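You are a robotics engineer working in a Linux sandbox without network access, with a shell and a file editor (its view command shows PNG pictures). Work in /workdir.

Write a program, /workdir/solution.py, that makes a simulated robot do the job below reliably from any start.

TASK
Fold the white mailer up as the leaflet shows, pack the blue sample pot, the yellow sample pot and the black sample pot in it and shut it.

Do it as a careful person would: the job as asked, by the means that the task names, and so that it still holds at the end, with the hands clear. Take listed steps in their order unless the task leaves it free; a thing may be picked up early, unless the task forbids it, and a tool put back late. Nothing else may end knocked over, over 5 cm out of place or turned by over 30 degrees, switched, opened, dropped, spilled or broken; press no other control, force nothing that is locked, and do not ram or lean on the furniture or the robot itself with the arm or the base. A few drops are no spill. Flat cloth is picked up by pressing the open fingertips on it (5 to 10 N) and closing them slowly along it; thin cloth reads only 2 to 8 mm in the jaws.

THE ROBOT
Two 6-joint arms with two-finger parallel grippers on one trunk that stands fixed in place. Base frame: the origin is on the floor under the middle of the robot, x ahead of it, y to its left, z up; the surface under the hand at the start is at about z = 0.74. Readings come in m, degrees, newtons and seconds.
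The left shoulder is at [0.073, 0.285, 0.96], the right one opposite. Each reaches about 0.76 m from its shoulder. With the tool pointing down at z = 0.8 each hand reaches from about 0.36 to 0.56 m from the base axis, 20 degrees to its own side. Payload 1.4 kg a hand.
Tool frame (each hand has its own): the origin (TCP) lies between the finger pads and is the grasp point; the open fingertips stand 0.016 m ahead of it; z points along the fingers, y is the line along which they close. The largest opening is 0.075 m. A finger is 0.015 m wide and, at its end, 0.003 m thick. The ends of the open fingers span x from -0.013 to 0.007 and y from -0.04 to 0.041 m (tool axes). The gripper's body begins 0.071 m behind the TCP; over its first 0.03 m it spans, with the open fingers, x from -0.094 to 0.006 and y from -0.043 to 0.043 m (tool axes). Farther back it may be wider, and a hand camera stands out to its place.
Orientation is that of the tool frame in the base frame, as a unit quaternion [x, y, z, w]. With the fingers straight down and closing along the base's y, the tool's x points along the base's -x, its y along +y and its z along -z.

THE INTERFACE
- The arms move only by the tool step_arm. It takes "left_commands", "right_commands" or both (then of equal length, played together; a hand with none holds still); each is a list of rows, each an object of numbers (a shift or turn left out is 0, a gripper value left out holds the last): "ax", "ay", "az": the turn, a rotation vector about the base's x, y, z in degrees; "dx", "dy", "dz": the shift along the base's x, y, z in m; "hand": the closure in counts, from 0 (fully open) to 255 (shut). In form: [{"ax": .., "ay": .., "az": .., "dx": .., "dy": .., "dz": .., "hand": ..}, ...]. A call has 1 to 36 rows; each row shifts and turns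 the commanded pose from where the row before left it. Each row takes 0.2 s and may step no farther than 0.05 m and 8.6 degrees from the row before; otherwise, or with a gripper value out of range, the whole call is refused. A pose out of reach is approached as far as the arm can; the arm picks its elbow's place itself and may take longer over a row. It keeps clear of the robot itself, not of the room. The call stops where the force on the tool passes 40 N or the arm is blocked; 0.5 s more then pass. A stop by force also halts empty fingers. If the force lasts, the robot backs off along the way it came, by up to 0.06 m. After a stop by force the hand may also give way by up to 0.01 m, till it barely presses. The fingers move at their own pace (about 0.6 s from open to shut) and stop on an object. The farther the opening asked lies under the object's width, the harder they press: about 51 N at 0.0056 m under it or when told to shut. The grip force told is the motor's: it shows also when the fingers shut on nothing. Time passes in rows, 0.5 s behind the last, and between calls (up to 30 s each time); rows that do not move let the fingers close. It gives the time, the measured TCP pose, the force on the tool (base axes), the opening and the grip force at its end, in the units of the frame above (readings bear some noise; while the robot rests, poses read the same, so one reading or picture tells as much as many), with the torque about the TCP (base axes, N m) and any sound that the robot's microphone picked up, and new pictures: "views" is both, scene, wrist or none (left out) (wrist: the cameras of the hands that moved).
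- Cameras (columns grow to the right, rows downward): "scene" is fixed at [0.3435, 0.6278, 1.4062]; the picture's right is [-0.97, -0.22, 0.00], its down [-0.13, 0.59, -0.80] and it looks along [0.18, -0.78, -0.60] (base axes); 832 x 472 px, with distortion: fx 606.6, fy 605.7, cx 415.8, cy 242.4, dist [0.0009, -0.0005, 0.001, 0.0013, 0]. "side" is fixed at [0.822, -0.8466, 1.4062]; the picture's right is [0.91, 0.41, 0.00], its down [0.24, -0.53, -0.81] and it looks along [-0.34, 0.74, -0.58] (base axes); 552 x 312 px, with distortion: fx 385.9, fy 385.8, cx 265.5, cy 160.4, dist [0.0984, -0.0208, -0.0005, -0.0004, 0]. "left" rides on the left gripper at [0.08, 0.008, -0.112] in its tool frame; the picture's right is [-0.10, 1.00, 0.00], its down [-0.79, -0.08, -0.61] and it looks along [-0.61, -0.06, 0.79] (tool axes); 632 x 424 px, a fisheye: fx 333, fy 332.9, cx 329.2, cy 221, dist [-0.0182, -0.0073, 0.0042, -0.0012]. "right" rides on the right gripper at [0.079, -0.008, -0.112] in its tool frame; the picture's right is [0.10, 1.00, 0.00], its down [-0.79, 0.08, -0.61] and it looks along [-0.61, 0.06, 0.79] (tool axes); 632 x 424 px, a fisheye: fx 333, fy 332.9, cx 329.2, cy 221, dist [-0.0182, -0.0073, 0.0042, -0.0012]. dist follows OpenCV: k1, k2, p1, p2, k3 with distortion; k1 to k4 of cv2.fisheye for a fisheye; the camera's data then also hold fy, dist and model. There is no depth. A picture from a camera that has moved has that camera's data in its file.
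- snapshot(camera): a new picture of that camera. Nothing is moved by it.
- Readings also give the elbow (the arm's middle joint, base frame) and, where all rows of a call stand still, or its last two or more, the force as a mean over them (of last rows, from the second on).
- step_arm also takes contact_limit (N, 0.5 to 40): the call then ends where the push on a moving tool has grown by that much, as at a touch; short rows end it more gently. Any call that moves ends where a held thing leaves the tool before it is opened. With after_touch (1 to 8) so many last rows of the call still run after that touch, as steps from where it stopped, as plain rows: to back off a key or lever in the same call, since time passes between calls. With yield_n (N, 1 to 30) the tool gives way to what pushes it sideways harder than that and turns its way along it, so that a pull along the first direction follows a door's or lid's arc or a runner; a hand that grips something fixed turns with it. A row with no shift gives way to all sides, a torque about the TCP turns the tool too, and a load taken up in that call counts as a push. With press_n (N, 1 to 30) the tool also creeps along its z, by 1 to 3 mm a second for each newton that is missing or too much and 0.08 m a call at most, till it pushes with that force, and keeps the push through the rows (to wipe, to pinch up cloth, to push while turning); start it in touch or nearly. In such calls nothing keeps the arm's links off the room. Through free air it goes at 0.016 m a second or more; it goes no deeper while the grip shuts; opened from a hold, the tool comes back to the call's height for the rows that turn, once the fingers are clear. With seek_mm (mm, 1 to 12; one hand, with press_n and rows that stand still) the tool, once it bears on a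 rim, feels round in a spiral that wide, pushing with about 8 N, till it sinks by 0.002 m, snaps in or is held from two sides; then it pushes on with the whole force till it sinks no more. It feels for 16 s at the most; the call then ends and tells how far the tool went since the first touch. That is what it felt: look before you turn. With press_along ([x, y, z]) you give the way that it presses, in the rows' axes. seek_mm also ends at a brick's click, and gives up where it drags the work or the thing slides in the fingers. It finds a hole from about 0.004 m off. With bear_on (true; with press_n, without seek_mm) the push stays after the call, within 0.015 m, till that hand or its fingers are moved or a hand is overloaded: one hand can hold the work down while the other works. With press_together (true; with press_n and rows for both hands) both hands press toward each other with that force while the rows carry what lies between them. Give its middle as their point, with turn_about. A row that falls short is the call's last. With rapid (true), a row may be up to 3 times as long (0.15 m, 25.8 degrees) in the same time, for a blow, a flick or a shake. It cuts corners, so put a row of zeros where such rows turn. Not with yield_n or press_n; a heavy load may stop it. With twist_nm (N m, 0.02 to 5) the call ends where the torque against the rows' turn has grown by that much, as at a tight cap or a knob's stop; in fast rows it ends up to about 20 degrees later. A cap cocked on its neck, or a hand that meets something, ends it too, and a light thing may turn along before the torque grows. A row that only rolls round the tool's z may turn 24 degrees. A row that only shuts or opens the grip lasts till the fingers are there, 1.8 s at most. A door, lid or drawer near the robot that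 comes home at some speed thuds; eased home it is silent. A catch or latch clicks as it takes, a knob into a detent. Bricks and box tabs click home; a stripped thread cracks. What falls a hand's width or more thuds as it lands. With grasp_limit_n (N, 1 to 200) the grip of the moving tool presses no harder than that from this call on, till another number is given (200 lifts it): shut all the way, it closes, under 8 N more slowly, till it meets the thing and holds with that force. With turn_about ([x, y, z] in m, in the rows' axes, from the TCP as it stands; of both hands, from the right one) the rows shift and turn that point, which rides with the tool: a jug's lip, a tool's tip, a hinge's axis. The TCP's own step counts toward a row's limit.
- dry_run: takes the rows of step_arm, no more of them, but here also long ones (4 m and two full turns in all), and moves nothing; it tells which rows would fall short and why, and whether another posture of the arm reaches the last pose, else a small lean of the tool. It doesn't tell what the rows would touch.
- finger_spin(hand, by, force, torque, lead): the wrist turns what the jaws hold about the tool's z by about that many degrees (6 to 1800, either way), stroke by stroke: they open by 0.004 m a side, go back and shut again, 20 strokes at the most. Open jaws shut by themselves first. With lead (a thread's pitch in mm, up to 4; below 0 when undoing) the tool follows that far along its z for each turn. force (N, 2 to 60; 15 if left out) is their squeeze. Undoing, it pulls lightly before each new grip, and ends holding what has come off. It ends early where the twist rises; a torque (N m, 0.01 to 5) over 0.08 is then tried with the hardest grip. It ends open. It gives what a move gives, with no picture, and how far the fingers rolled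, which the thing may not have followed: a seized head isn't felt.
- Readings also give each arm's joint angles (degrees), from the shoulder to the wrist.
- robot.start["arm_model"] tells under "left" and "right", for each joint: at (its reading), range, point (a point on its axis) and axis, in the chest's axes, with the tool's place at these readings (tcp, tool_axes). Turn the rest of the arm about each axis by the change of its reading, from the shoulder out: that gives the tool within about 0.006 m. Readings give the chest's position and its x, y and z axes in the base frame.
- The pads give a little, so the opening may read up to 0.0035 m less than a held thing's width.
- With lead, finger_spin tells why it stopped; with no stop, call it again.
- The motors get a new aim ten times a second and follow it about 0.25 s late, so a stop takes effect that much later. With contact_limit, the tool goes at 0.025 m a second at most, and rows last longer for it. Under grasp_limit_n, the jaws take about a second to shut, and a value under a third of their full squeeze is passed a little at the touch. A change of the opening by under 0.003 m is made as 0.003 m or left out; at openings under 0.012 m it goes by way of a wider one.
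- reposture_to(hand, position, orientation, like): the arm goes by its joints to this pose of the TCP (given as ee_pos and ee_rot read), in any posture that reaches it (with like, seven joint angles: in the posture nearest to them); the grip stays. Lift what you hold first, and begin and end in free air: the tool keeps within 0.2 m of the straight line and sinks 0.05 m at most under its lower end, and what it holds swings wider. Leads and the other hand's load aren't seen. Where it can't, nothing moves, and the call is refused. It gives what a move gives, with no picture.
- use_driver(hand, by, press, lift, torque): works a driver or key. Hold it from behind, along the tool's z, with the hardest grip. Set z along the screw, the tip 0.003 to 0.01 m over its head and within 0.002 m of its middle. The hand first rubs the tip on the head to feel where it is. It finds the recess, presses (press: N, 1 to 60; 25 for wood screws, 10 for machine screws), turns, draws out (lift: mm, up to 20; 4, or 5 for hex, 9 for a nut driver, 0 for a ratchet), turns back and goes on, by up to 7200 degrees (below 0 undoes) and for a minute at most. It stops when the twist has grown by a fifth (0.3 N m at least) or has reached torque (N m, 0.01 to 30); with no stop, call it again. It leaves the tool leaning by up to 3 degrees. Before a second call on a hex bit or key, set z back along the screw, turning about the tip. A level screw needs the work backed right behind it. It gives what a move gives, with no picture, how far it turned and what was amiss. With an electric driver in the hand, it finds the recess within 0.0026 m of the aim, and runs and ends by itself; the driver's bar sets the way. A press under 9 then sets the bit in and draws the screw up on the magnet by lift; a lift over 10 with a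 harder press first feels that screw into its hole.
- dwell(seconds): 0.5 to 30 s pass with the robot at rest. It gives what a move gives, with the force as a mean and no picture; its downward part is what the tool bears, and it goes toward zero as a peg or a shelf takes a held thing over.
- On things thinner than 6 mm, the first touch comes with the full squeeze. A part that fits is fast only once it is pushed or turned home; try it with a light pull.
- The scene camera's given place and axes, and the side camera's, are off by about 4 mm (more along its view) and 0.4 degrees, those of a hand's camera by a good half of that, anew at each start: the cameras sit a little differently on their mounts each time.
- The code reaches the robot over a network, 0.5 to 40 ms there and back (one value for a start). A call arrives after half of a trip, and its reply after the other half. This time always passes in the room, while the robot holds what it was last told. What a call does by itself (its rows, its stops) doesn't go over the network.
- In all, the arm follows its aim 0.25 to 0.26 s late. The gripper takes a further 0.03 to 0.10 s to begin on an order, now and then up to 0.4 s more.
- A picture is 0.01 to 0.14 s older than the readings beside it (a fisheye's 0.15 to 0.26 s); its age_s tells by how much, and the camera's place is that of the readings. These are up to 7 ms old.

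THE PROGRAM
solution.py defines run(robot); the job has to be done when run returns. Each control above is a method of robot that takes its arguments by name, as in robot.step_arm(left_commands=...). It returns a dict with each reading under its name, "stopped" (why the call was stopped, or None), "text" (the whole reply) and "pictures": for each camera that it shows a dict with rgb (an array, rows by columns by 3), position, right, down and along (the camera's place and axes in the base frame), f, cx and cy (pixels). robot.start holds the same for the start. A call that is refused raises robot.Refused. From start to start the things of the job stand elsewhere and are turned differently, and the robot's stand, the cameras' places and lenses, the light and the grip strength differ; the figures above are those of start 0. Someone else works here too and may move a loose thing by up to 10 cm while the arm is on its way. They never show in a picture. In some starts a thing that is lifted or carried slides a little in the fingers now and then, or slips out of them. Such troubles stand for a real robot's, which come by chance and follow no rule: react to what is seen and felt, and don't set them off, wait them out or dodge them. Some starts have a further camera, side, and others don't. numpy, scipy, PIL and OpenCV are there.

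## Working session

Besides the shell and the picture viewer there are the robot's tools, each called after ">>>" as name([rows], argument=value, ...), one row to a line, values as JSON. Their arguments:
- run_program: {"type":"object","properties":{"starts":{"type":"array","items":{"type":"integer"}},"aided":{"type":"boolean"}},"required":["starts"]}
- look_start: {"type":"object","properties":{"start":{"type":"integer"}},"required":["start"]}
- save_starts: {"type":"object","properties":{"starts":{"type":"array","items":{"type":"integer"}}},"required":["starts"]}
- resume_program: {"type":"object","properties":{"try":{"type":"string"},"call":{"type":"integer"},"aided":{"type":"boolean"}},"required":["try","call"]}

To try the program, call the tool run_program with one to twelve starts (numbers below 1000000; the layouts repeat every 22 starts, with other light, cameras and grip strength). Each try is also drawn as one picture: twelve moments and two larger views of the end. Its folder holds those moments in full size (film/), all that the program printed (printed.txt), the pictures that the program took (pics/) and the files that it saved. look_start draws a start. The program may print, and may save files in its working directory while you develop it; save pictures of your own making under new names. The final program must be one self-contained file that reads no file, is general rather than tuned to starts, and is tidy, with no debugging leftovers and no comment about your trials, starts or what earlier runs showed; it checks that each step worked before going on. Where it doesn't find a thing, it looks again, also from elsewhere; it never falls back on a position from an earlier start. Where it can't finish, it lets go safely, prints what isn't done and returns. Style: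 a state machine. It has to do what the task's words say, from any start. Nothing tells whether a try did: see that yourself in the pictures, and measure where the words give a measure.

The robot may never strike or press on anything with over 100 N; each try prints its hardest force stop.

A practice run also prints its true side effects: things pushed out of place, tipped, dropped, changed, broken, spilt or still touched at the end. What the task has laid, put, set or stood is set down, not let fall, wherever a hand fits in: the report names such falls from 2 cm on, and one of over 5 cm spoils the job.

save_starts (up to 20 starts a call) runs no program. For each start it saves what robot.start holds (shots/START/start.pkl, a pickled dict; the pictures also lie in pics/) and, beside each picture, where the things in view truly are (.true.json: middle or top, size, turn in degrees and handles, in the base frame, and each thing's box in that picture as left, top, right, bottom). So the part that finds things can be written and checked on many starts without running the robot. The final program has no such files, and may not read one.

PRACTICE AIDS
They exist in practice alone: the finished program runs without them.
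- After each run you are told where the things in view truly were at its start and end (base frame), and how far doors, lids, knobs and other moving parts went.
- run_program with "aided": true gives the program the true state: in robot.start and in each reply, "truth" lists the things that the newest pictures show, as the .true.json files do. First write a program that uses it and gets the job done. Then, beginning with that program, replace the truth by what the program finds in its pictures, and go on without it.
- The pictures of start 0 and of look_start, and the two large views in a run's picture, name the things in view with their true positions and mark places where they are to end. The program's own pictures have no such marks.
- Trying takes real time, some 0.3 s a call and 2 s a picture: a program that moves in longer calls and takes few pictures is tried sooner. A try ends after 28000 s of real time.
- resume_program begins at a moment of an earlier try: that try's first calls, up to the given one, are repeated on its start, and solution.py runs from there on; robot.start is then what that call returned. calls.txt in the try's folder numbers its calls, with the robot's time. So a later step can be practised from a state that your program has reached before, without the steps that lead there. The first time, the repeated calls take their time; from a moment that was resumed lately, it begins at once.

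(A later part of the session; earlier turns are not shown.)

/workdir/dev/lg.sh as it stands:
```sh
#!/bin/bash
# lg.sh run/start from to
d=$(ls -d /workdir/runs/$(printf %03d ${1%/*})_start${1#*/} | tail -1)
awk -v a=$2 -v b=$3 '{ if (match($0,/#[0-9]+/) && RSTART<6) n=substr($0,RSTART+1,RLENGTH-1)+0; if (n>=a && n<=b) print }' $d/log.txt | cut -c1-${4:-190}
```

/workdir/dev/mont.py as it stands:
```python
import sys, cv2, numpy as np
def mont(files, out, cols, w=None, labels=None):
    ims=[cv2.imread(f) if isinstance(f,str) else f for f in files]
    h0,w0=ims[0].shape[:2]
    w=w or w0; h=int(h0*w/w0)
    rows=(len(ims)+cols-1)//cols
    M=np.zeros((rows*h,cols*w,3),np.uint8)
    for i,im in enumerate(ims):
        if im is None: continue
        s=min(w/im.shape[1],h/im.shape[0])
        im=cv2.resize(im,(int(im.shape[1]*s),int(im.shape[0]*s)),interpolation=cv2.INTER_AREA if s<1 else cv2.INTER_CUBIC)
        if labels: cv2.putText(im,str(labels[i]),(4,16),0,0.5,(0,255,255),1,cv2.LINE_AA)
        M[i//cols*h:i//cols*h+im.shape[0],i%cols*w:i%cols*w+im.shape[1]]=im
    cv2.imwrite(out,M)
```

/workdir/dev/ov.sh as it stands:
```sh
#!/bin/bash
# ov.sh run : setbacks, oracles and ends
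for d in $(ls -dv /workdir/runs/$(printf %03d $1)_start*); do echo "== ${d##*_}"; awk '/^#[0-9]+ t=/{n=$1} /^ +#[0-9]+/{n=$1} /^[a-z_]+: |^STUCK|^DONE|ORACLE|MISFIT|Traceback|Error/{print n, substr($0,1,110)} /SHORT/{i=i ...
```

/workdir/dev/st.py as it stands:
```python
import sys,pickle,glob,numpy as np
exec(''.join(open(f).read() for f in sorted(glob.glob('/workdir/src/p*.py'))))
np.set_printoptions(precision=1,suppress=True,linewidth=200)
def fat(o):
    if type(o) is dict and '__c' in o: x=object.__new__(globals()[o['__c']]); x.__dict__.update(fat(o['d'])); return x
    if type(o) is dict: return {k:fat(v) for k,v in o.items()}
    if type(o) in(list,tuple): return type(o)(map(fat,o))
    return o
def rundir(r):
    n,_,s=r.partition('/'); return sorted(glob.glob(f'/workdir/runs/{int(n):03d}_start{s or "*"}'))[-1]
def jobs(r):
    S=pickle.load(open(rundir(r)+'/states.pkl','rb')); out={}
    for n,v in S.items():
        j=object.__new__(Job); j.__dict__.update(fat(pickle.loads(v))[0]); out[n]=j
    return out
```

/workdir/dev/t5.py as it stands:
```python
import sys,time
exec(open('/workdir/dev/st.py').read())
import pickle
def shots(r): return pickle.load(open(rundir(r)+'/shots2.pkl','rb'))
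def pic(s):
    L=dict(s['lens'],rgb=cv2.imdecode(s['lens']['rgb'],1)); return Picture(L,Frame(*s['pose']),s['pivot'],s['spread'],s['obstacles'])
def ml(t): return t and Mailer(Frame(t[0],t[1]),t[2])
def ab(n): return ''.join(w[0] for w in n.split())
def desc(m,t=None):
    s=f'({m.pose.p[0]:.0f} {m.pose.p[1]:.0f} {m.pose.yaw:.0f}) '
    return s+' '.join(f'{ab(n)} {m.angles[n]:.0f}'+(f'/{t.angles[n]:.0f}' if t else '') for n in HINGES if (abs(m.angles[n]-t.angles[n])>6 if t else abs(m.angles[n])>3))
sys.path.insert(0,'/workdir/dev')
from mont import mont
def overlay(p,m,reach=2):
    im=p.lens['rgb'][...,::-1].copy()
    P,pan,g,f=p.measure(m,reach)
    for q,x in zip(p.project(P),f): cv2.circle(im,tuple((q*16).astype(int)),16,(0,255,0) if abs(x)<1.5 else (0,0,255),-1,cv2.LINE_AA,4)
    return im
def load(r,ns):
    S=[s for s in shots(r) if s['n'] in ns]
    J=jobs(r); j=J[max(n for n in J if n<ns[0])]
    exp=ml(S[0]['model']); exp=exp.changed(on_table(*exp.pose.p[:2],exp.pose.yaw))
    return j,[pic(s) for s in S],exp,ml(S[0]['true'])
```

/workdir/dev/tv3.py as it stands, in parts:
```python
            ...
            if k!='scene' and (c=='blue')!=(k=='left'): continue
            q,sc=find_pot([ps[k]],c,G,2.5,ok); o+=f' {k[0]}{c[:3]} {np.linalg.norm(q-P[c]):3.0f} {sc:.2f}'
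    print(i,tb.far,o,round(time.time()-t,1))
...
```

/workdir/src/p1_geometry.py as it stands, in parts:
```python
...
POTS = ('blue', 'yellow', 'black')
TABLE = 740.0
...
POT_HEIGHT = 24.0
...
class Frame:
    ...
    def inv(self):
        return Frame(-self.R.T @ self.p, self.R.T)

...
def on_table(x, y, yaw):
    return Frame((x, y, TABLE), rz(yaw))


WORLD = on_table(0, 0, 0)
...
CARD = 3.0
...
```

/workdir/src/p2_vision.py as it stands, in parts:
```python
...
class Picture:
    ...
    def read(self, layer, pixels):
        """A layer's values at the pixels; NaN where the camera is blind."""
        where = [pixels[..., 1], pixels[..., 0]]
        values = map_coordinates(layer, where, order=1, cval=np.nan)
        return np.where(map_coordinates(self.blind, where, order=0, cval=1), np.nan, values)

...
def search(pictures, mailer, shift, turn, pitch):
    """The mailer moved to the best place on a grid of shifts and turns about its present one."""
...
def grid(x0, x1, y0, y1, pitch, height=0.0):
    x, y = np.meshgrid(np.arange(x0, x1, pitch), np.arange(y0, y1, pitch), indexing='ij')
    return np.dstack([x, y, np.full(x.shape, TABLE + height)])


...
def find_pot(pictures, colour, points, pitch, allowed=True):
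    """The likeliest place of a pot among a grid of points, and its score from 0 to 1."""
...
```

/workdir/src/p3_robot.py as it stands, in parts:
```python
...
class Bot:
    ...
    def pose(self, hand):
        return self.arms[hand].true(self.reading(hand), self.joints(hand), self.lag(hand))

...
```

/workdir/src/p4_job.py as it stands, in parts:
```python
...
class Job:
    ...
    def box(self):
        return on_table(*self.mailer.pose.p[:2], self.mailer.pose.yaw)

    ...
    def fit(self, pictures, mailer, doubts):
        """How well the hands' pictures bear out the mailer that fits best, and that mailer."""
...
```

```bash
cd /workdir && sed -n 300,327p runs/103_start87/log.txt | cut -c1-190; echo; sed -n 325,386p runs/103_start78/log.txt | cut -c1-190
```

```text
#357 t=623 real=961 == pack_pots right
   #358 l(-90 148 190) o(-57 28 0.1) e(1 4 0) F(-0 0 0) w75.0 r(-79 -151 188) o(63 28 0.2) e(-1 -0 -2) F(5 3 2) w74.8
  #360 look (396 8 -3) moved(1 -1 0) sup 0.70 err[-3.2 -0.7  0. ] 
   #361 l(-79 350 162) o(2 15 -0.0) e(2 1 2) F(-4 -2 -1) w75.0 r(-49 -367 159) o(3 15 0.1) e(0 2 -1) F(-2 1 -0) w74.8
   #362 l(147 395 112) o(15 39 0.1) e(3 4 4) F(-0 1 0) w75.0
   #364 l(175 398 12) o(15 42 0.1) e(3 2 4) F(-0 -0 1) w75.0
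   #365 l(176 398 11) o(15 43 -0.0) e(4 2 4) F(1 1 2) w41.2
   #366 l(17 233 84) o(4 41 -0.1) e(1 2 -4) F(4 0 -2) w41.2
   #367 l(25 32 42) o(4 41 0.2) e(2 2 2) F(0 -0 1) w41.2
   #368 l(29 30 16) o(4 42 -0.3) e(3 -0 7) F(-2 2 3) w41.2
   #369 l(0 30 110) o(4 42 0.1) e(3 0 0) F(4 -4 -2) w50.4
#369 t=645 real=982 == pack_pots right
   #370 l(-91 145 190) o(-57 28 -0.2) e(1 1 -1) F(4 -1 1) w75.0 r(-81 -151 189) o(62 28 -0.1) e(-2 -1 -1) F(0 -0 -0) w74.8
  #372 look (395 9 -2) moved(-1 1 0) sup 0.74 err[-1.9 -1.6 -0.1] 
   #373 l(-77 348 163) o(2 15 -0.1) e(2 0 3) F(4 3 0) w75.0 r(-50 -368 158) o(3 15 0.3) e(-0 2 -2) F(-5 1 -1) w74.8
   #374 r(178 -391 111) o(-9 39 -0.1) e(-1 -1 3) F(-3 -0 -0) w74.8
   #376 r(209 -395 10) o(-9 42 0.3) e(-0 -0 3) F(-4 0 1) w74.8
   #377 r(209 -395 9) o(-10 42 -0.0) e(0 -1 2) F(0 1 0) w41.7
   #378 r(15 -231 86) o(-4 42 -0.3) e(-1 -1 -2) F(5 1 -3) w41.7
   #379 r(19 -27 40) o(-4 42 -0.0) e(-2 1 0) F(1 1 2) w41.7
   #380 r(23 -27 13) o(-4 42 0.4) e(-2 2 4) F(-2 -2 2) w41.7
   #381 r(-3 -26 109) o(-4 42 0.3) e(1 2 -1) F(4 3 0) w49.6
#381 t=667 real=1004 == pack_pots right
   #382 l(-89 146 191) o(-57 28 0.0) e(1 2 1) F(-1 1 -0) w75.0 r(-81 -149 186) o(62 28 0.2) e(-1 1 -4) F(-0 1 -2) w74.5
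  #384 look (395 8 -2) moved(-0 -1 -0) sup 0.74 err[-1.9 -0.9 -0. ] 
#384 t=670 real=1008 == take_lid right
   #385 l(-89 146 191) o(-57 28 0.0) e(1 2 1) F(-1 0 -0) w75.0 r(-80 -149 186) o(62 28 0.2) e(-1 1 -4) F(-0 1 -0) w74.5
  #387 look (395 8 -2) moved(0 0 0) sup 0.74 err[-2.1 -0.9 -0.1] l -5/-0 lW 0/1 rW 2/1

#401 t=692 real=1008 == pack_pots right
   #402 l(-80 155 190) o(-62 28 -0.2) e(-1 4 -0) F(-1 1 -1) w75.1 r(-95 -143 184) o(58 27 0.2) e(-3 0 -5) F(-0 1 -1) w74.8
  #404 look (396 -3 3) moved(2 4 0) sup 0.76 err[-1.6 -0.2 -0.2] riw 93/99
   #405 l(-51 366 160) o(-3 15 0.1) e(-1 0 0) F(-3 -2 -2) w75.1 r(-86 -355 156) o(-2 14 0.1) e(-4 -1 -3) F(2 0 1) w74.8
   #406 l(171 348 111) o(5 39 0.2) e(-1 0 3) F(-1 1 1) w75.1
   #408 l(199 354 12) o(5 42 -0.0) e(1 0 4) F(-2 -0 1) w75.1
   #409 l(200 353 11) o(5 42 0.1) e(1 -0 4) F(5 1 1) w41.5
   #410 l(15 232 88) o(4 41 0.4) e(-1 1 -0) F(5 -1 -2) w41.5
   #411 l(22 30 43) o(4 41 0.2) e(-1 1 3) F(-1 -1 2) w41.5
   #412 l(24 31 12) o(4 41 0.2) e(-2 2 3) F(-1 0 2) w41.5
   #413 l(-3 30 110) o(4 42 -0.0) e(1 0 0) F(1 -2 -0) w50.3
#413 t=714 real=1027 == pack_pots right
   #414 l(-78 151 189) o(-63 27 -0.2) e(0 0 -1) F(0 0 -4) w75.1 r(-96 -145 187) o(58 27 -0.2) e(-4 -2 -3) F(0 -0 -1) w74.8
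  #416 look (395 -2 3) moved(-1 1 0) sup 0.78 err[-0.8 -1.4 -0.4] riw 93/99
   #417 l(-49 363 160) o(-3 15 -0.3) e(-1 -1 0) F(-2 -3 -1) w75.1 r(-87 -353 156) o(-2 14 0.1) e(-5 1 -3) F(2 -0 -0) w74.8
   #418 r(138 -396 105) o(-14 38 0.1) e(-7 -2 -3) F(-2 1 -0) w74.8
   #420 r(171 -404 6) o(-14 41 -0.1) e(-4 -2 -1) F(-3 1 1) w74.8
   #421 r(173 -403 6) o(-14 41 -0.1) e(-2 -2 -1) F(-2 -0 -0) w41.5
   #422 r(13 -232 84) o(-4 41 -0.1) e(-3 -1 -4) F(-0 -1 2) w41.5
   #423 r(19 -31 38) o(-3 40 -0.2) e(-3 -1 -1) F(1 0 3) w41.5
   #424 r(21 -31 7) o(-3 40 -0.3) e(-5 -2 -1) F(-2 -0 1) w41.5
   #425 r(-3 -30 106) o(-4 41 0.2) e(0 -1 -4) F(4 4 0) w49.6
#425 t=736 real=1049 == pack_pots right
   #426 l(-77 154 189) o(-62 27 -0.0) e(1 2 -0) F(-3 3 -1) w75.1 r(-96 -141 185) o(58 27 -0.1) e(-4 1 -5) F(-1 -0 -2) w74.5
  #428 look (396 -3 3) moved(1 -1 -0) sup 0.80 err[-1.3 -0.1 -0.2] lwt 85/80 riw 93/99
   #429 l(-49 366 160) o(-3 15 0.1) e(1 0 -0) F(-5 -3 -3) w75.1 r(-85 -353 155) o(-2 14 -0.0) e(-3 0 -4) F(-5 -0 -3) w74.5
   #430 r(112 -461 71) o(-22 22 0.4) e(-4 1 -2) F(-2 2 -0) w74.5
   #432 r(136 -472 7) o(-22 22 0.3) e(-0 -1 1) F(-1 1 2) w74.5
   #433 r(135 -472 4) o(-23 22 0.1) e(-2 -1 -2) F(-1 1 -1) w41.5
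   #434 r(-32 -232 83) o(0 19 0.4) e(-1 -1 -4) F(5 0 -0) w40.5
   #435 r(-25 -3 66) o(0 20 -0.2) e(-1 -3 27) F(-3 -3 14) w40.5
   #436 r(-25 -6 17) o(0 19 -1.2) e(-5 -5 9) F(-2 -2 6) w40.5
   #437 r(-50 -1 105) o(0 19 0.2) e(-1 -1 -4) F(4 3 -1) w50.7
#437 t=759 real=1070 == pack_pots right
   #438 l(-78 153 189) o(-62 27 0.1) e(-0 2 -1) F(-3 1 -2) w75.1 r(-93 -141 186) o(58 27 -0.7) e(-1 2 -3) F(1 0 0) w75.1
  #441 look (427 116 -17) moved(37 117 -20) sup 0.82 err[-2.2  1.2 -0.3] liw 94/99
#441 t=762 real=1077 == take_lid right
   #442 l(-125 117 191) o(-42 28 0.3) e(-0 2 1) F(-2 -2 0) w75.1 r(-44 -169 186) o(78 27 -0.0) e(-5 -3 -3) F(1 -1 2) w75.1
  #444 look (427 118 -17) moved(-1 2 1) sup 0.79 err[-1.4 -1.  -0.7] l -1/-0 lW -0/1 liw 94/99 rW 1/1
   #445 l(-165 203 161) o(16 15 -0.2) e(-2 -0 1) F(4 2 2) w75.1 r(42 -490 158) o(17 14 0.2) e(-3 -3 -2) F(-2 1 -1) w75.1
   #446 r(58 -66 132) o(90 71 -0.4) e(-3 -2 0) F(-4 -5 1) w29.6
   #447 r(58 -65 134) o(90 71 -0.4) e(-2 -2 2) F(-1 -3 1) w2.0
   #448 r(59 -65 134) o(91 71 -1.0) e(1 -0 0) F(-1 -1 -0) w2.0
#448 t=774 real=1088 == fold_wings right
   #449 l(25 190 162) o(-68 56 -3.2) e(-39 73 33) F(1 -1 -0) w28.2 ! left hand SHORT: row 14 (row 14: joint 4 at its end (1 is at the shoulder); short by 0.006 m and 4.0 degrees)
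  #450 anchor left 
   #451 l(49 154 144) o(-76 59 2.4) e(-14 37 14) F(-3 -4 -1) w28.2 ! left hand SHORT: row 3 (row 3: joint 4 at its end (1 is at the shoulder); short by 0.006 m and 2.0 degrees)
  #452 anchor left 
   #453 l(49 151 142) o(-76 59 2.0) e(-0 -1 -2) F(3 3 1) w10.2
fold_wings: the wing is not in the jaws
   #454 l(45 183 162) o(-74 58 5.4) e(9 -16 -11) F(-2 -4 -1) w36.0 ! left hand SHORT: row 4 (row 4: joint 4 at its end (1 is at the shoulder); short by 0.02 m and 0.0 degrees)
  #455 anchor left 
   #456 l(45 186 160) o(-73 58 5.5) e(-0 2 -1) F(8 7 1) w36.0
   #457 l(-161 206 161) o(16 15 -0.2) e(2 2 1) F(2 2 0) w75.1
  #458 anchor left 
   #459 r(57 -123 149) o(91 70 -1.5) e(-1 -1 -3) F(2 3 -2) w28.2
   #460 r(55 -125 145) o(91 70 -1.9) e(-2 -2 -4) F(2 1 -1) w28.2
   #461 r(43 -485 157) o(18 14 0.1) e(-2 -0 -3) F(-6 -1 -3) w75.1
  #462 anchor right 
#462 t=793 real=1116 == fold_wings right
#462 t=793 real=1116 == take_lid right
   #463 l(-124 118 189) o(-43 28 0.1) e(0 1 -1) F(-0 -0 -0) w75.1 r(-40 -167 191) o(76 28 -0.1) e(-1 -2 1) F(0 -1 -1) w75.1
```

```bash
cd /workdir && cat > /tmp/a.py <<'EOF'
exec(open('/workdir/dev/t5.py').read())
ims=[];lab=[]
for r,ns in (('103/87',[383,384]),('103/78',[427,428]),('103/78',[439,440])):
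    for s in shots(r):
        if s['n'] in ns: ims.append(pic(s).lens['rgb'][...,::-1].copy()); lab.append(f"{r} {s['n']} {s['cam']}")
mont(ims,'/workdir/dev/m1.png',2,760,lab); print(lab)
EOF
python3 /tmp/a.py
```

```text
['103/87 383 left', '103/87 384 right', '103/78 427 left', '103/78 428 right', '103/78 439 left', '103/78 440 right']
```

View /workdir/dev/m1.png

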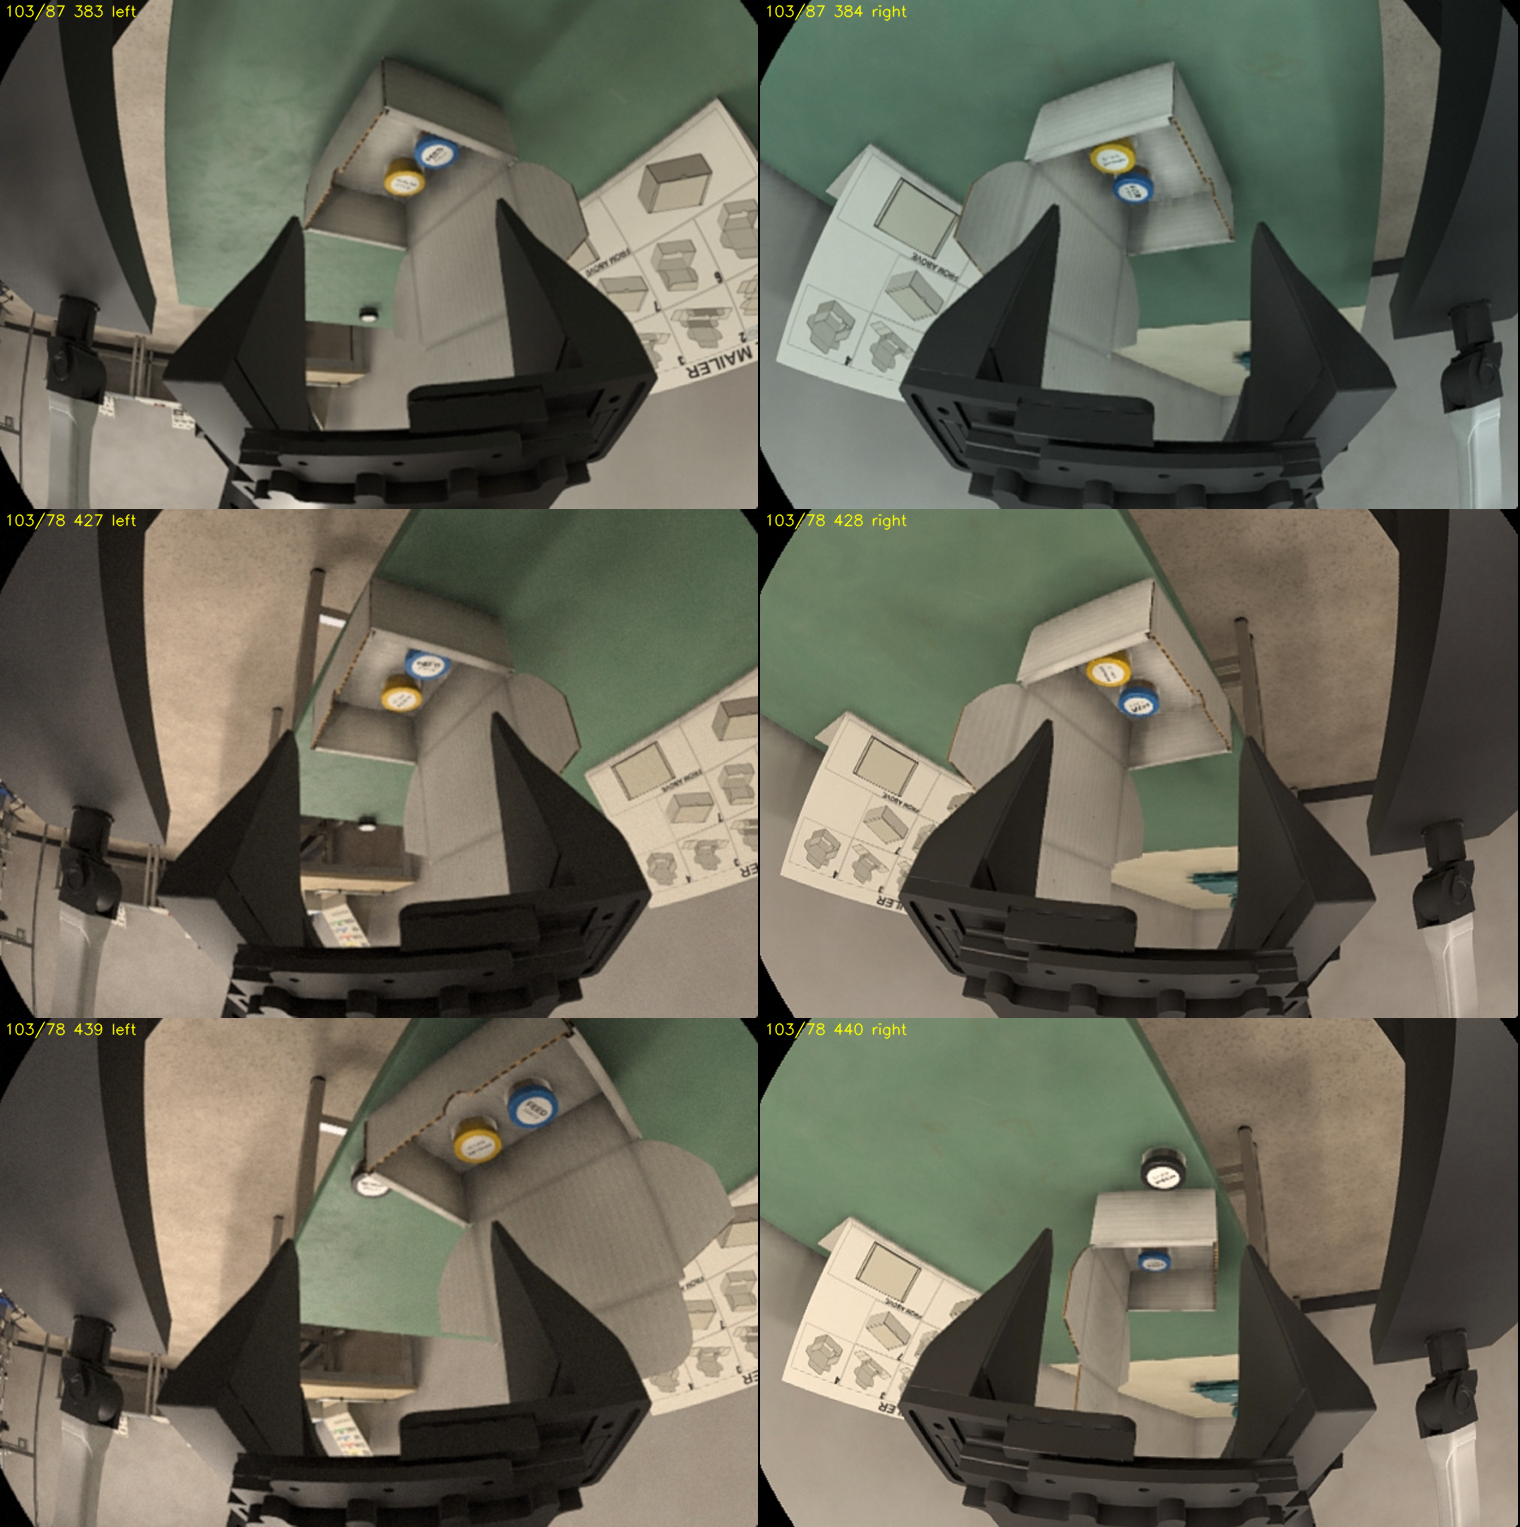

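```bash
cd /workdir && grep -l 'slipped' runs/*/log.txt; cat > /tmp/a.py <<'EOF'
exec(open('/workdir/dev/t5.py').read())
import multiprocessing as mp
def one(d):
    r=d.split('/')[-1].replace('_start','/')
    try: S=shots(r)
    except Exception: return []
    out=[]
    for i,s in enumerate(S[:-1]):
        if s['state']=='pack_pots' and s['cam']=='left' and S[i+1]['cam']=='right' and S[i+1]['n']==s['n']+1:
            k=next((x for x in S[i:i+3] if 'fit' in x),None)
            if not k: continue
            j,pics,exp,T=load(r,[s['n'],S[i+1]['n']])
            sh,m=j.fit(pics,ml(k['fit']),{}); box=on_table(*m.pose.p[:2],m.pose.yaw)
            points = grid(-90, 90, -115, 115, 1.5, POT_HEIGHT + CARD) - WORLD.p
            inside = (abs(points[..., :2]) < [45, 70]).all(-1)
            row=[]
            for c in POTS:
                p,sc=find_pot(pics,c,box@points,1.5,inside); q=(box.inv()@np.r_[p,TABLE])[:2]
                row.append((sc,q))
            out.append((r,s['n'],row))
    return out
with mp.Pool(6) as p: R=sum(p.map(one,sorted(glob.glob('/workdir/runs/10[023]_start*'))),[])
pickle.dump(R,open('/tmp/R.pkl','wb'))
last=None
for r,n,row in R:
    if r!=last: print('\n'+r,end=' '); last=r
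    print('|',*[f'{sc:.2f}' for sc,q in row],end=' ')
EOF
time python3 /tmp/a.py
```

```text
runs/085_start2/log.txt
runs/092_start50/log.txt
runs/100_start60/log.txt

100/53 | 0.00 0.00 0.04 | 0.75 0.00 0.04 | 0.71 0.89 0.05 | 0.75 0.90 0.54 
100/54 | 0.00 0.00 0.07 | 0.73 0.00 0.09 | 0.73 0.91 0.07 | 0.76 0.88 0.54 
100/55 | 0.00 0.00 0.03 | 0.81 0.00 0.06 | 0.84 0.66 0.06 | 0.87 0.69 0.48 
100/57 | 0.00 0.00 0.07 | 0.74 0.00 0.08 | 0.75 0.85 0.11 | 0.79 0.90 0.44 
100/58 | 0.00 0.00 0.04 | 0.69 0.00 0.04 | 0.75 0.88 0.07 | 0.74 0.85 0.46 
100/59 | 0.00 0.00 0.06 | 0.81 0.00 0.07 | 0.83 0.88 0.10 | 0.86 0.90 0.50 
100/60 | 0.00 0.00 0.05 | 0.85 0.00 0.05 | 0.91 0.94 0.11 | 0.88 0.93 0.11 | 0.88 0.94 0.52 
100/61 | 0.00 0.00 0.05 | 0.74 0.00 0.07 | 0.68 0.68 0.06 | 0.76 0.70 0.32 
100/63 | 0.00 0.00 0.03 | 0.72 0.00 0.05 | 0.82 0.93 0.05 | 0.80 0.93 0.51 
100/64 | 0.00 0.00 0.03 | 0.84 0.00 0.04 | 0.86 0.72 0.07 | 0.89 0.72 0.47 
100/65 | 0.00 0.00 0.05 | 0.79 0.00 0.04 | 0.87 0.91 0.07 | 0.88 0.93 0.49 
102/56 | 0.00 0.00 0.02 | 0.63 0.00 0.02 | 0.62 0.79 0.04 | 0.64 0.79 0.32 
102/66 | 0.00 0.00 0.07 | 0.80 0.00 0.07 | 0.82 0.88 0.07 | 0.86 0.89 0.54 
102/67 | 0.00 0.00 0.02 | 0.72 0.00 0.04 | 0.79 0.82 0.07 | 0.83 0.89 0.50 
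102/68 | 0.00 0.00 0.06 | 0.63 0.00 0.07 | 0.69 0.78 0.08 | 0.67 0.81 0.42 
102/70 | 0.00 0.00 0.03 | 0.69 0.00 0.04 | 0.68 0.82 0.05 | 0.72 0.79 0.47 
102/71 | 0.00 0.00 0.06 | 0.00 0.00 0.06 | 0.76 0.00 0.06 | 0.83 0.91 0.06 | 0.84 0.92 0.49 
102/72 | 0.00 0.00 0.05 | 0.76 0.00 0.08 | 0.79 0.93 0.11 | 0.80 0.95 0.57 
102/73 | 0.00 0.00 0.04 | 0.73 0.00 0.03 | 0.75 0.89 0.05 | 0.80 0.84 0.05 | 0.80 0.85 0.51 
102/74 | 0.00 0.00 0.03 | 0.77 0.00 0.05 | 0.82 0.83 0.06 | 0.82 0.83 0.52 
102/75 | 0.00 0.00 0.06 | 0.75 0.00 0.06 | 0.78 0.91 0.08 | 0.85 0.92 0.52 
102/84 | 0.00 0.00 0.07 | 0.71 0.00 0.07 | 0.77 0.90 0.07 | 0.77 0.91 0.60 
103/69 | 0.00 0.00 0.07 | 0.00 0.00 0.06 | 0.72 0.00 0.07 | 0.82 0.91 0.06 | 0.84 0.90 0.53 
103/76 | 0.00 0.00 0.05 | 0.68 0.00 0.07 | 0.75 0.94 0.05 | 0.72 0.95 0.60 
103/77 | 0.00 0.00 0.04 | 0.74 0.00 0.07 | 0.79 0.93 0.05 | 0.81 0.94 0.53 
103/78 | 0.00 0.00 0.05 | 0.71 0.00 0.06 | 0.72 0.94 0.07 | 0.89 0.91 0.12 
103/79 | 0.00 0.00 0.10 | 0.77 0.00 0.08 | 0.87 0.89 0.10 | 0.85 0.88 0.47 
103/80 | 0.00 0.00 0.06 | 0.73 0.00 0.05 | 0.73 0.93 0.05 | 0.75 0.92 0.48 
103/81 | 0.00 0.00 0.06 | 0.70 0.00 0.06 | 0.76 0.90 0.07 | 0.78 0.90 0.46 
103/82 | 0.00 0.00 0.06 | 0.72 0.00 0.08 | 0.81 0.88 0.07 | 0.87 0.90 0.49 
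103/83 | 0.00 0.00 0.06 | 0.72 0.00 0.06 | 0.76 0.00 0.06 | 0.79 0.94 0.07 | 0.78 0.95 0.51 
103/85 | 0.00 0.00 0.03 | 0.72 0.00 0.04 | 0.74 0.92 0.05 | 0.75 0.93 0.53 
103/86 | 0.00 0.00 0.05 | 0.70 0.00 0.04 | 0.79 0.77 0.06 | 0.77 0.78 0.38 
103/87 | 0.00 0.00 0.07 | 0.74 0.00 0.09 | 0.79 0.92 0.13 
real	0m21.068s
user	0m39.949s
sys	0m0.936s
```

```bash
cd /workdir && for d in 085_start2 092_start50 100_start60; do echo "-- $d"; grep -B5 -A1 'slipped' runs/$d/log.txt | cut -c1-200; done; grep -h 'left the tool' runs/10*/log.txt | grep -E 'w4[01]\.|w3[89]\.' | cut -c1-160 | head; for d in runs/10[023]_start*; do awk '/== (pack_pots|clear_pots)/{p=1} /== (take_lid|turn_blank)/{p=0} p&&/ w(3[0-9]|4[0-2])\./{match($0,/ w[0-9.]+/); printf "%s", substr($0,RSTART+2,RLENGTH-2) " "} p&&/==/{printf "|"}' $d/log.txt; echo; done | head -40
```

```text
-- 085_start2
   #110 r(112 -241 75) o(14 16 -0.1) e(-1 -1 1) F(-1 -1 -0) w75.0
   #112 r(132 -234 10) o(14 15 -0.2) e(0 -0 3) F(2 -0 2) w75.0
   #113 r(131 -236 7) o(14 15 0.1) e(-1 -1 1) F(-1 0 0) w41.5
   #114 r(142 -303 45) o(6 15 0.2) e(-35 191 -1) F(1 -0 0) w7.8 ! stopped in row 5 (right hand): the held thing left the tool; the comma
   #115 l(106 308 190) o(17 28 -0.1) e(-0 -0 -0) F(-2 0 -1) w74.6 r(179 -497 49) o(-20 15 -0.0) e(1 0 3) F(1 0 0) w0.0
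clear_pots: the pot slipped out
   #116 l(79 303 240) o(17 28 -0.2) e(0 2 -2) F(2 -1 0) w74.6
-- 092_start50
   #152 r(-291 -22 76) o(-88 15 0.0) e(-2 0 3) F(-0 -1 1) w74.5
   #154 r(-289 -42 10) o(-88 15 0.0) e(-2 -1 4) F(-0 1 1) w74.5
   #155 r(-288 -41 8) o(-88 15 -0.1) e(-1 -1 2) F(-1 1 1) w41.4
   #156 r(-216 -194 45) o(-80 15 -0.0) e(-0 0 -1) F(-0 3 -0) w1.1 ! stopped in row 8 (right hand): the held thing left the tool; the comma
   #157 r(-216 -195 47) o(-80 15 -0.1) e(-0 -0 1) F(-0 0 0) w0.0 l(422 140 190) o(-56 28 0.2) e(-1 0 0) F(3 -3 2) w74.5
clear_pots: the pot slipped out
   #158 l(407 164 241) o(-56 28 0.1) e(0 0 -2) F(1 -1 -1) w74.5
-- 100_start60
   #377 r(204 -363 72) o(-1 19 0.3) e(-2 -2 -1) F(-3 0 -1) w75.0
   #379 r(226 -361 7) o(-1 19 0.4) e(-1 -1 1) F(2 -0 2) w75.0
   #380 r(225 -361 5) o(-1 19 -0.3) e(-2 -1 -1) F(0 -0 0) w41.6
   #381 r(131 -316 55) o(-1 18 0.2) e(161 -84 -32) F(-4 -0 -1) w17.6 ! stopped in row 6 (right hand): the held thing left the tool; the comma
   #382 r(-29 -228 88) o(0 20 0.1) e(1 2 0) F(2 1 -2) w0.0 l(-96 325 159) o(6 15 -0.2) e(-2 -0 -1) F(-1 -1 -1) w74.5
pack_pots: the pot slipped out
   #383 l(-111 324 215) o(6 15 -0.1) e(-1 -0 -2) F(-1 -1 -3) w74.5
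|41.6 41.6 41.6 |41.3 41.3 41.3 ||41.6 41.6 41.6 41.6 |41.3 41.3 41.3 41.3 |41.6 41.6 41.6 41.6 |
|41.8 41.8 41.8 |41.5 41.5 41.5 |41.5 41.5 41.5 ||41.8 41.8 41.8 41.8 |41.5 41.5 41.5 41.5 |41.5 41.5 41.5 41.5 |
||41.6 41.6 41.6 |41.6 41.6 41.6 |41.6 41.6 41.6 ||39.2 39.2 39.2 39.2 |41.6 41.6 41.6 41.6 |41.3 41.3 41.3 41.3 |
|41.5 41.5 41.5 |||||||
|41.5 41.5 41.5 |41.7 41.7 41.7 |41.8 41.8 41.8 ||41.5 41.5 41.5 41.5 |41.8 41.8 41.8 41.7 |41.5 41.5 41.5 41.5 |
|41.5 41.5 41.5 |41.6 41.6 41.6 ||41.6 41.6 41.6 41.6 |41.5 41.5 41.5 41.5 |41.4 41.4 41.4 41.4 |
|41.8 41.8 41.8 ||41.5 41.5 41.5 |41.5 41.5 41.5 ||41.5 41.5 41.5 41.5 |41.7 41.5 41.5 41.5 |41.5 41.5 41.5 41.5 |
|41.8 41.8 41.8 ||41.6 41.6 41.6 41.6 |41.6 41.6 41.6 41.6 |41.6 |41.6 41.6 41.6 41.6 |
|41.4 41.4 41.4 |41.7 41.7 41.7 |41.4 41.4 41.4 ||41.1 41.1 41.1 41.1 |41.7 41.7 41.7 41.7 |41.4 41.4 41.4 41.4 |
|41.5 41.5 41.5 |41.5 41.5 41.5 |41.5 41.5 41.5 ||41.5 41.5 41.5 41.5 |41.5 41.5 41.5 41.5 |41.5 41.5 41.5 41.5 |
|41.7 41.7 41.7 |41.7 41.7 41.7 ||41.7 41.7 41.7 41.7 |41.7 41.7 41.7 41.7 |41.7 41.7 41.7 41.7 |
|41.4 41.4 41.4 |41.6 41.6 41.6 |41.6 41.6 41.6 ||41.4 41.4 41.4 41.4 |40.7 40.7 40.7 40.7 |40.9 40.9 40.9 40.9 |
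||41.7 41.7 41.7 |41.5 41.5 41.5 ||41.4 41.4 41.4 41.4 |41.8 41.8 41.8 41.8 |41.6 41.5 41.5 41.5 |
|41.5 41.5 41.5 |41.5 41.5 41.5 ||41.4 41.4 41.4 41.4 |41.4 41.4 41.4 41.4 |41.5 41.5 41.5 41.5 |
|41.5 41.5 41.5 |41.5 41.5 41.5 ||41.8 41.8 41.8 41.8 |41.8 41.8 41.8 41.8 |41.5 41.5 41.5 41.5 |
|41.6 41.6 41.6 |41.6 41.6 41.6 |41.6 41.6 41.6 ||41.0 41.0 41.0 41.0 |41.6 41.6 41.4 41.4 |41.8 41.8 41.8 41.8 |
|41.8 41.8 41.8 |41.8 41.8 41.8 |41.4 41.4 41.4 |
|41.6 41.6 41.6 |41.6 41.6 41.6 ||41.6 41.6 41.6 41.6 |41.6 41.6 41.6 41.6 |41.6 41.6 41.6 41.6 |
|41.8 41.8 41.8 |41.5 41.5 41.5 |||41.5 41.5 41.5 41.5 |41.8 41.8 41.8 41.8 |41.8 41.8 41.8 41.8 |
|41.5 41.5 41.5 |41.4 41.4 41.4 |41.6 41.6 41.6 ||41.4 41.4 41.4 41.4 |41.5 41.5 41.5 41.5 |41.4 41.4 41.4 41.4 |
|41.6 41.6 41.6 |41.6 41.6 41.6 ||41.8 41.8 41.8 41.8 |41.6 41.4 41.4 41.4 ||41.6 41.6 41.6 41.6 |
|41.6 41.6 41.6 |41.8 41.8 41.8 |41.6 41.6 41.6 ||41.6 41.6 41.6 41.6 |41.6 41.6 41.6 41.6 |41.6 41.6 41.6 41.6 |
|41.7 41.7 41.7 |41.4 41.4 41.4 ||41.7 41.7 41.7 41.7 |41.4 41.4 41.4 41.4 |41.4 41.4 41.4 41.4 |
|41.8 41.8 41.8 |41.4 41.4 41.4 ||41.4 41.4 41.4 41.4 |41.4 41.4 41.4 41.4 |41.4 41.4 41.4 41.4 |
|41.8 41.8 41.8 |41.8 41.4 41.4 |41.4 41.4 41.4 |||41.4 41.4 41.4 41.4 |41.8 41.8 41.8 41.8 |41.8 41.8 41.4 41.4 |
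|41.5 41.5 41.5 |41.5 41.5 41.5 |41.5 41.5 41.5 ||41.5 41.5 41.5 41.5 |41.3 41.3 41.3 41.3 |41.3 41.3 41.3 41.3 |
|41.4 41.4 41.4 |41.4 41.4 41.4 |41.4 41.4 41.4 ||41.4 41.4 41.4 41.4 |41.4 41.4 41.4 41.4 |40.7 40.7 40.7 40.7 |
|41.5 41.5 41.5 |41.5 41.5 41.5 ||41.5 41.5 41.5 41.5 |41.5 41.5 41.5 41.5 |41.5 40.5 40.5 40.5 |
|41.6 41.6 41.6 |41.6 41.6 41.6 |41.6 41.6 41.6 ||41.4 41.4 41.4 41.4 |41.6 41.6 41.6 41.6 |41.6 41.6 41.6 41.6 |
|41.6 41.6 41.6 |41.6 41.6 41.6 ||41.6 41.6 41.6 41.6 |41.6 41.6 41.6 41.6 |41.6 41.6 41.6 41.6 |
|41.7 41.7 41.7 |41.5 41.5 41.5 ||41.7 41.7 41.7 ||41.5 41.5 41.5 41.5 |41.7 41.7 41.7 41.7 |41.6 41.6 41.6 41.6 |
|41.9 41.9 41.9 ||41.6 41.6 41.6 41.6 |41.3 41.3 41.3 41.3 |41.3 41.3 41.3 41.3 |
|41.6 41.6 41.6 |41.5 41.5 41.5 |41.4 41.4 41.4 ||41.6 41.6 41.6 41.6 ||41.5 41.5 41.5 41.5 |41.6 41.6 41.6 41.6 |
|41.8 41.8 41.8 |41.8 41.8 41.8 |41.8 41.8 41.8 ||41.4 41.4 41.4 41.4 |41.8 41.8 41.8 41.8 |41.8 41.8 41.8 41.8 |
|41.8 41.8 41.8 |41.8 41.8 41.8 ||41.8 41.8 41.8 41.8 |41.8 41.4 41.4 41.4 |41.8 41.8 41.8 41.8 |
|41.4 41.4 41.4 |41.7 41.7 41.7 |41.7 41.7 41.7 ||41.2 41.2 41.2 41.2 |41.7 41.7 41.7 41.7 |
```

```bash
cd /workdir && c() { dev/lg.sh $1 $2 $3 175; echo; }; c 103/79 176 183; c 103/82 116 122; c 103/83 236 243; c 103/86 145 166; c 103/78 288 294
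```

```text
   #176 r(-93 36 41) o(-90 -0 -0.2) e(1 0 -4) F(0 1 -2) w75.0
   #177 l(145 90 188) o(-147 28 -0.3) e(1 -1 -2) F(0 -0 -0) w74.9
  #179 look (398 -91 87) moved(-1 1 -0) sup 0.92 err[0.  0.1 0.2] fw 14/14
   #180 r(-89 33 13) o(-90 0 1.7) e(1 -1 2) F(0 -0 1) w75.0
   #181 r(-92 36 -1) o(-90 -1 -0.8) e(20 -15 32) F(-3 3 20) w74.9
   #182 r(-88 37 3) o(-90 -2 1.0) e(24 -14 35) F(-0 3 2) w65.9 ! stopped in row 1 (right hand): the force on the tool passed its limit 
raise_front_wall: stopped in row 1 (right hand): the force on the tool passed its limit at 40 N (the readings are from after the stop); the commanded pose is now the measured 
   #183 l(170 106 237) o(-147 28 -0.0) e(1 1 -3) F(1 4 -3) w74.9

  #116 look (408 -86 90) moved(1 -1 0) sup 0.86 err[-1.   1.8 -0.1] fw 0/0
   #117 r(-91 33 17) o(-90 0 2.6) e(-0 -1 5) F(0 0 2) w74.9
   #118 r(-95 35 -2) o(-90 -1 1.6) e(21 -18 36) F(0 3 21) w74.6
   #119 r(-96 35 -1) o(-90 -1 1.9) e(20 -18 36) F(1 -0 22) w66.3
   #120 r(-93 36 8) o(-90 3 -13.1) e(8 -16 34) F(-3 0 19) w65.7
   #121 r(-96 36 22) o(-89 7 -32.0) e(-22 -10 52) F(-3 2 1) w58.7 ! stopped in row 5 (right hand): the force on the tool passed its limit 
raise_front_wall: stopped in row 5 (right hand): the force on the tool passed its limit at 40 N (the readings are from after the stop); the commanded pose is now the measured 
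   #122 l(174 102 243) o(-150 28 0.2) e(2 1 -0) F(-1 1 -2) w74.9

   #236 l(156 71 190) o(-155 28 -0.1) e(2 0 0) F(1 0 -1) w75.0
  #238 look (411 -91 95) moved(0 1 -0) sup 0.93 err[ 2.  -1.5  0.2] fw 17/16
   #239 r(-93 31 14) o(-90 0 1.6) e(-3 -3 2) F(0 -1 2) w72.1
   #240 r(-93 34 0) o(-90 -1 -0.5) e(14 -17 37) F(0 1 22) w72.1
   #241 r(-91 34 -0) o(-90 -1 0.1) e(16 -17 37) F(-0 -1 21) w64.7
   #242 r(-90 34 14) o(-90 3 -14.1) e(4 -19 42) F(0 -0 1) w59.6 ! stopped in row 6 (right hand): the force on the tool passed its limit 
raise_front_wall: stopped in row 6 (right hand): the force on the tool passed its limit at 40 N (the readings are from after the stop); the commanded pose is now the measured 
   #243 l(182 83 241) o(-155 28 -0.1) e(0 -0 -2) F(-0 -0 -1) w75.0

  #145 pots far 740.0 blue(470 447)err(-0 -4) yellow(580 -397)err(0 1) black(584 -320)err(-4 4)
#145 t=189 real=289 == turn_blank right
   #146 l(148 -122 190) o(132 28 0.2) e(1 -1 -0) F(2 0 -0) w74.5 r(89 171 191) o(-109 28 -0.3) e(-0 2 1) F(2 2 -1) w74.9
  #148 look (551 97 169) moved(-0 1 -0) sup 0.89 err[ 0.2 -0.6  0.1] 
   #149 l(196 -104 15) o(176 15 -0.1) e(1 1 1) F(1 -2 2) w0.0 r(92 117 17) o(-154 15 0.3) e(-1 1 3) F(1 0 1) w0.0
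   #150 l(200 -105 0) o(176 14 -0.2) e(-8 0 6) F(-0 -0 6) w0.0 r(93 117 4) o(-154 15 -0.1) e(-9 -9 20) F(-2 -1 6) w0.0
   #151 l(204 -106 -0) o(177 8 -0.5) e(92 -39 13) F(0 1 1) w0.0 r(122 126 5) o(-155 19 0.3) e(-93 -26 11) F(-1 0 -0) w0.0 ! stopped in row 4 (right hand): the force on the too
turn_blank: stopped in row 4 (right hand): the force on the tool passed its limit at 40 N (the readings are from after the stop); the commanded pose is now the measured one
   #152 l(206 -105 56) o(176 10 -0.4) e(-5 0 -4) F(0 -0 -2) w25.8
   #153 l(200 -104 120) o(176 11 -0.3) e(-6 1 -4) F(-4 -1 -1) w25.8
   #154 l(260 -215 159) o(-168 17 0.4) e(-8 -1 -2) F(-3 -1 1) w74.9
  #155 anchor left 
   #156 r(148 138 57) o(-154 17 -0.1) e(4 2 -4) F(-4 -3 -2) w25.8
   #157 r(154 143 118) o(-154 15 -0.3) e(5 5 -6) F(-0 -0 -1) w25.8
   #158 r(134 497 155) o(-169 14 -0.3) e(6 4 -4) F(4 -1 -2) w74.9
  #159 anchor right 
#159 t=212 real=309 == turn_blank right
   #160 l(148 -122 190) o(132 28 0.3) e(1 -1 -0) F(1 1 -1) w74.9 r(88 170 191) o(-109 28 -0.1) e(-1 1 1) F(2 1 -0) w74.9
  #162 look (551 87 166) moved(-2 10 -3) sup 0.89 err[0.9 0.3 0.2] 
   #163 l(267 -40 16) o(180 4 -0.4) e(-1 -0 2) F(2 0 2) w0.0 r(35 126 17) o(-150 15 0.2) e(-0 0 3) F(4 4 1) w0.0
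   #164 l(271 -40 0) o(180 3 -0.3) e(-1 1 3) F(0 0 1) w0.0 r(35 126 4) o(-150 15 -0.2) e(-10 -10 21) F(2 3 5) w0.0
   #165 l(261 -72 -1) o(180 5 -1.1) e(72 6 10) F(-3 -0 0) w0.0 r(106 168 4) o(-151 19 0.7) e(-94 -40 8) F(1 -0 -1) w9.9 ! stopped in row 6 (right hand): the force on the tool 
turn_blank: stopped in row 6 (right hand): the force on the tool passed its limit at 40 N (the readings are from after the stop); the commanded pose is now the measured one
   #166 l(265 -72 58) o(180 5 -1.7) e(-1 3 -2) F(-4 -0 -2) w25.8

  #289 look (388 85 -1) moved(0 0 -0) sup 0.90 err[-1.7  0.1  0.1] lfe -1/-11 lbe 14/15
   #290 l(90 115 14) o(0 0 -1.7) e(2 0 2) F(2 -1 1) w66.6
   #291 l(87 117 -3) o(0 -1 0.8) e(21 -15 53) F(-3 1 20) w66.6
   #292 l(87 115 -4) o(0 -1 -0.0) e(21 -17 53) F(2 -0 20) w59.2
   #293 l(87 115 10) o(-0 2 14.4) e(23 -3 59) F(1 -0 -0) w54.1 ! stopped in row 6 (left hand): the force on the tool passed its limit a
fold_back_ear: stopped in row 6 (left hand): the force on the tool passed its limit at 40 N (the readings are from after the stop); the commanded pose is now the measured one
   #294 l(84 100 58) o(-1 3 15.4) e(0 1 -10) F(-1 0 -1) w75.1
```

```bash
cd /workdir && python3 - <<'EOF'
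import re,glob
for d in sorted(glob.glob('runs/09[2-9]_*')+glob.glob('runs/10*_*')):
    try: L=open(d+'/log.txt').read().split('\n')
    except Exception: continue
    st=''
    for l in L:
        m=re.search(r'== (\w+)',l)
        if m: st=m[1]
        m=re.search(r'#(\d+) look \(.*?moved\((\S+) (\S+) (\S+)\)',l)
        if m and (abs(complex(float(m[2]),float(m[3])))>28 or abs(float(m[4]))>14): print(d[5:],m[1],st,m[2],m[3],m[4])
EOF
dev/ov.sh 103 | sed -n '/start86/,$p' | grep -v MISFIT | cut -c1-160; dev/lg.sh 103/69 353 372 170
```

```text
092_start44 126 turn_blank -17 -31 20
092_start45 122 turn_blank 88 17 -39
092_start45 132 turn_blank 35 8 -13
092_start46 173 turn_blank 51 31 -30
092_start47 137 turn_blank 54 30 27
092_start48 122 turn_blank 50 5 28
092_start49 146 turn_blank -18 45 -28
092_start49 155 turn_blank -15 35 -12
092_start52 161 turn_blank -22 -77 21
092_start52 171 turn_blank -7 -101 18
092_start62 157 turn_blank -0 37 -10
100_start53 126 turn_blank 22 7 -18
100_start54 140 turn_blank -58 76 -38
100_start54 149 turn_blank 27 -9 13
100_start57 149 turn_blank 30 -2 -31
100_start58 150 turn_blank -21 55 -16
100_start58 158 turn_blank -12 33 -10
100_start59 159 turn_blank 34 -20 -17
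100_start60 109 turn_blank 4 -30 -4
100_start64 146 turn_blank -17 -99 27
100_start64 156 turn_blank 14 -133 30
100_start64 165 turn_blank 4 -52 13
102_start56 178 turn_blank 54 -8 -28
102_start56 187 turn_blank 28 3 -12
102_start66 124 turn_blank -28 -31 12
102_start67 122 turn_blank 58 19 -29
102_start68 185 turn_blank 48 32 -29
102_start69 137 turn_blank 46 21 24
102_start70 122 turn_blank 45 13 25
102_start71 122 turn_blank -28 40 -40
102_start71 131 turn_blank -14 35 -14
102_start73 122 turn_blank 24 14 15
102_start74 145 turn_blank -19 -87 23
102_start74 155 turn_blank -2 -65 15
102_start84 121 turn_blank -2 40 -10
102_start84 129 turn_blank -2 30 -8
103_start69 137 turn_blank 48 24 27
103_start76 137 turn_blank 59 -15 33
103_start78 158 turn_blank 46 -7 -24
103_start78 441 pack_pots 37 117 -20
103_start79 149 turn_blank 32 -2 -19
103_start80 121 turn_blank -20 47 -15
103_start81 157 turn_blank 35 -16 -16
103_start83 172 turn_blank 14 -25 9
103_start83 182 turn_blank 9 -42 14
103_start86 176 turn_blank 9 34 -13
103_start86 186 turn_blank 3 -47 15
103_start86 329 fold_back_ear -28 27 -2
== start86
#151 turn_blank: stopped in row 4 (right hand): the force on the tool passed its limit at 40 N (the readings are fr
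#165 turn_blank: stopped in row 6 (right hand): the force on the tool passed its limit at 40 N (the readings are fr
    x2
    x2
#321 ! left hand SHORT: row 14 (row 14: joint 4 at its end (1 is at the shoulder); short by 0.003 m and 4.0 degrees)
#505 DONE
== start87
#183  right hand SHORT: row 9 (row 9: joint 4 at its end (1 is at the shoulder); short by 0.011 m and 3.0 degrees)
#420  right hand SHORT: row 9 (row 9: the arm can't take that pose from this posture; short by 0.004 m and 1.0 degrees)
#443 DONE
   #353 l(-26 93 106) o(-0 19 -0.2) e(-2 3 -4) F(-0 0 -2) w25.9 g0
   #354 l(-62 359 159) o(-1 15 0.3) e(-2 2 -1) F(-5 -2 -3) w74.7 g0
   #355 r(-28 -97 77) o(7 41 -0.2) e(-5 -1 -4) F(3 2 -3) w28.1 g0
#355 t=622 real=920 == roll_side right
   #356 l(-87 152 189) o(-61 27 0.1) e(-4 3 -1) F(-2 2 -1) w74.7 r(-93 -147 183) o(60 26 0.2) e(-5 -1 -6) F(-1 1 -1) w74.7
  #359 look (392 -6 1) moved(-2 -10 0) sup 0.62 err[-0.4  1.9 -0.1] row 44/25
  MISFIT row 44/25 
   #360 l(21 93 29) o(-0 42 0.7) e(-4 3 1) F(-2 1 1) w34.8
   #361 l(23 90 31) o(-0 42 0.3) e(-1 1 3) F(1 -0 3) w8.9
   #362 l(23 91 29) o(-0 42 0.8) e(33 -20 37) F(-2 -1 13) w8.9
   #363 r(-91 -146 187) o(60 26 -0.2) e(-2 -0 -3) F(2 1 1) w74.7
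  #365 look (392 -4 1) moved(0 1 -0) sup 0.76 err[-0.8 -0.6 -0.2] bw 91/89 low 90/90 lwt 85/80 liw 95/100 row 25/25
   #366 r(-28 -182 58) o(1 19 39.7) e(-4 -4 -4) F(0 -1 3) w0.0
   #367 r(-31 -77 92) o(0 18 29.5) e(-5 -7 -6) F(0 -2 -1) w0.0
   #368 r(-30 -88 46) o(1 19 -0.1) e(4 12 8) F(0 1 4) w59.9
   #369 r(-29 -84 36) o(0 18 0.3) e(1 11 3) F(-0 0 2) w44.0
   #370 r(-30 -79 3) o(1 18 1.3) e(2 7 3) F(-3 -1 4) w37.4
   #371 r(-28 -85 5) o(-0 19 0.2) e(-4 2 -13) F(-1 -1 0) w15.2 ! stopped in row 5 (right hand): the held thing left the tool; the comma
   #372 r(-29 -90 10) o(-0 18 -0.5) e(-4 -1 -7) F(1 1 -3) w15.2 l(24 88 29) o(-0 42 -0.1) e(35 -21 37) F(-3 3 14) w8.9
#372 t=651 real=960 == latch_side right
```

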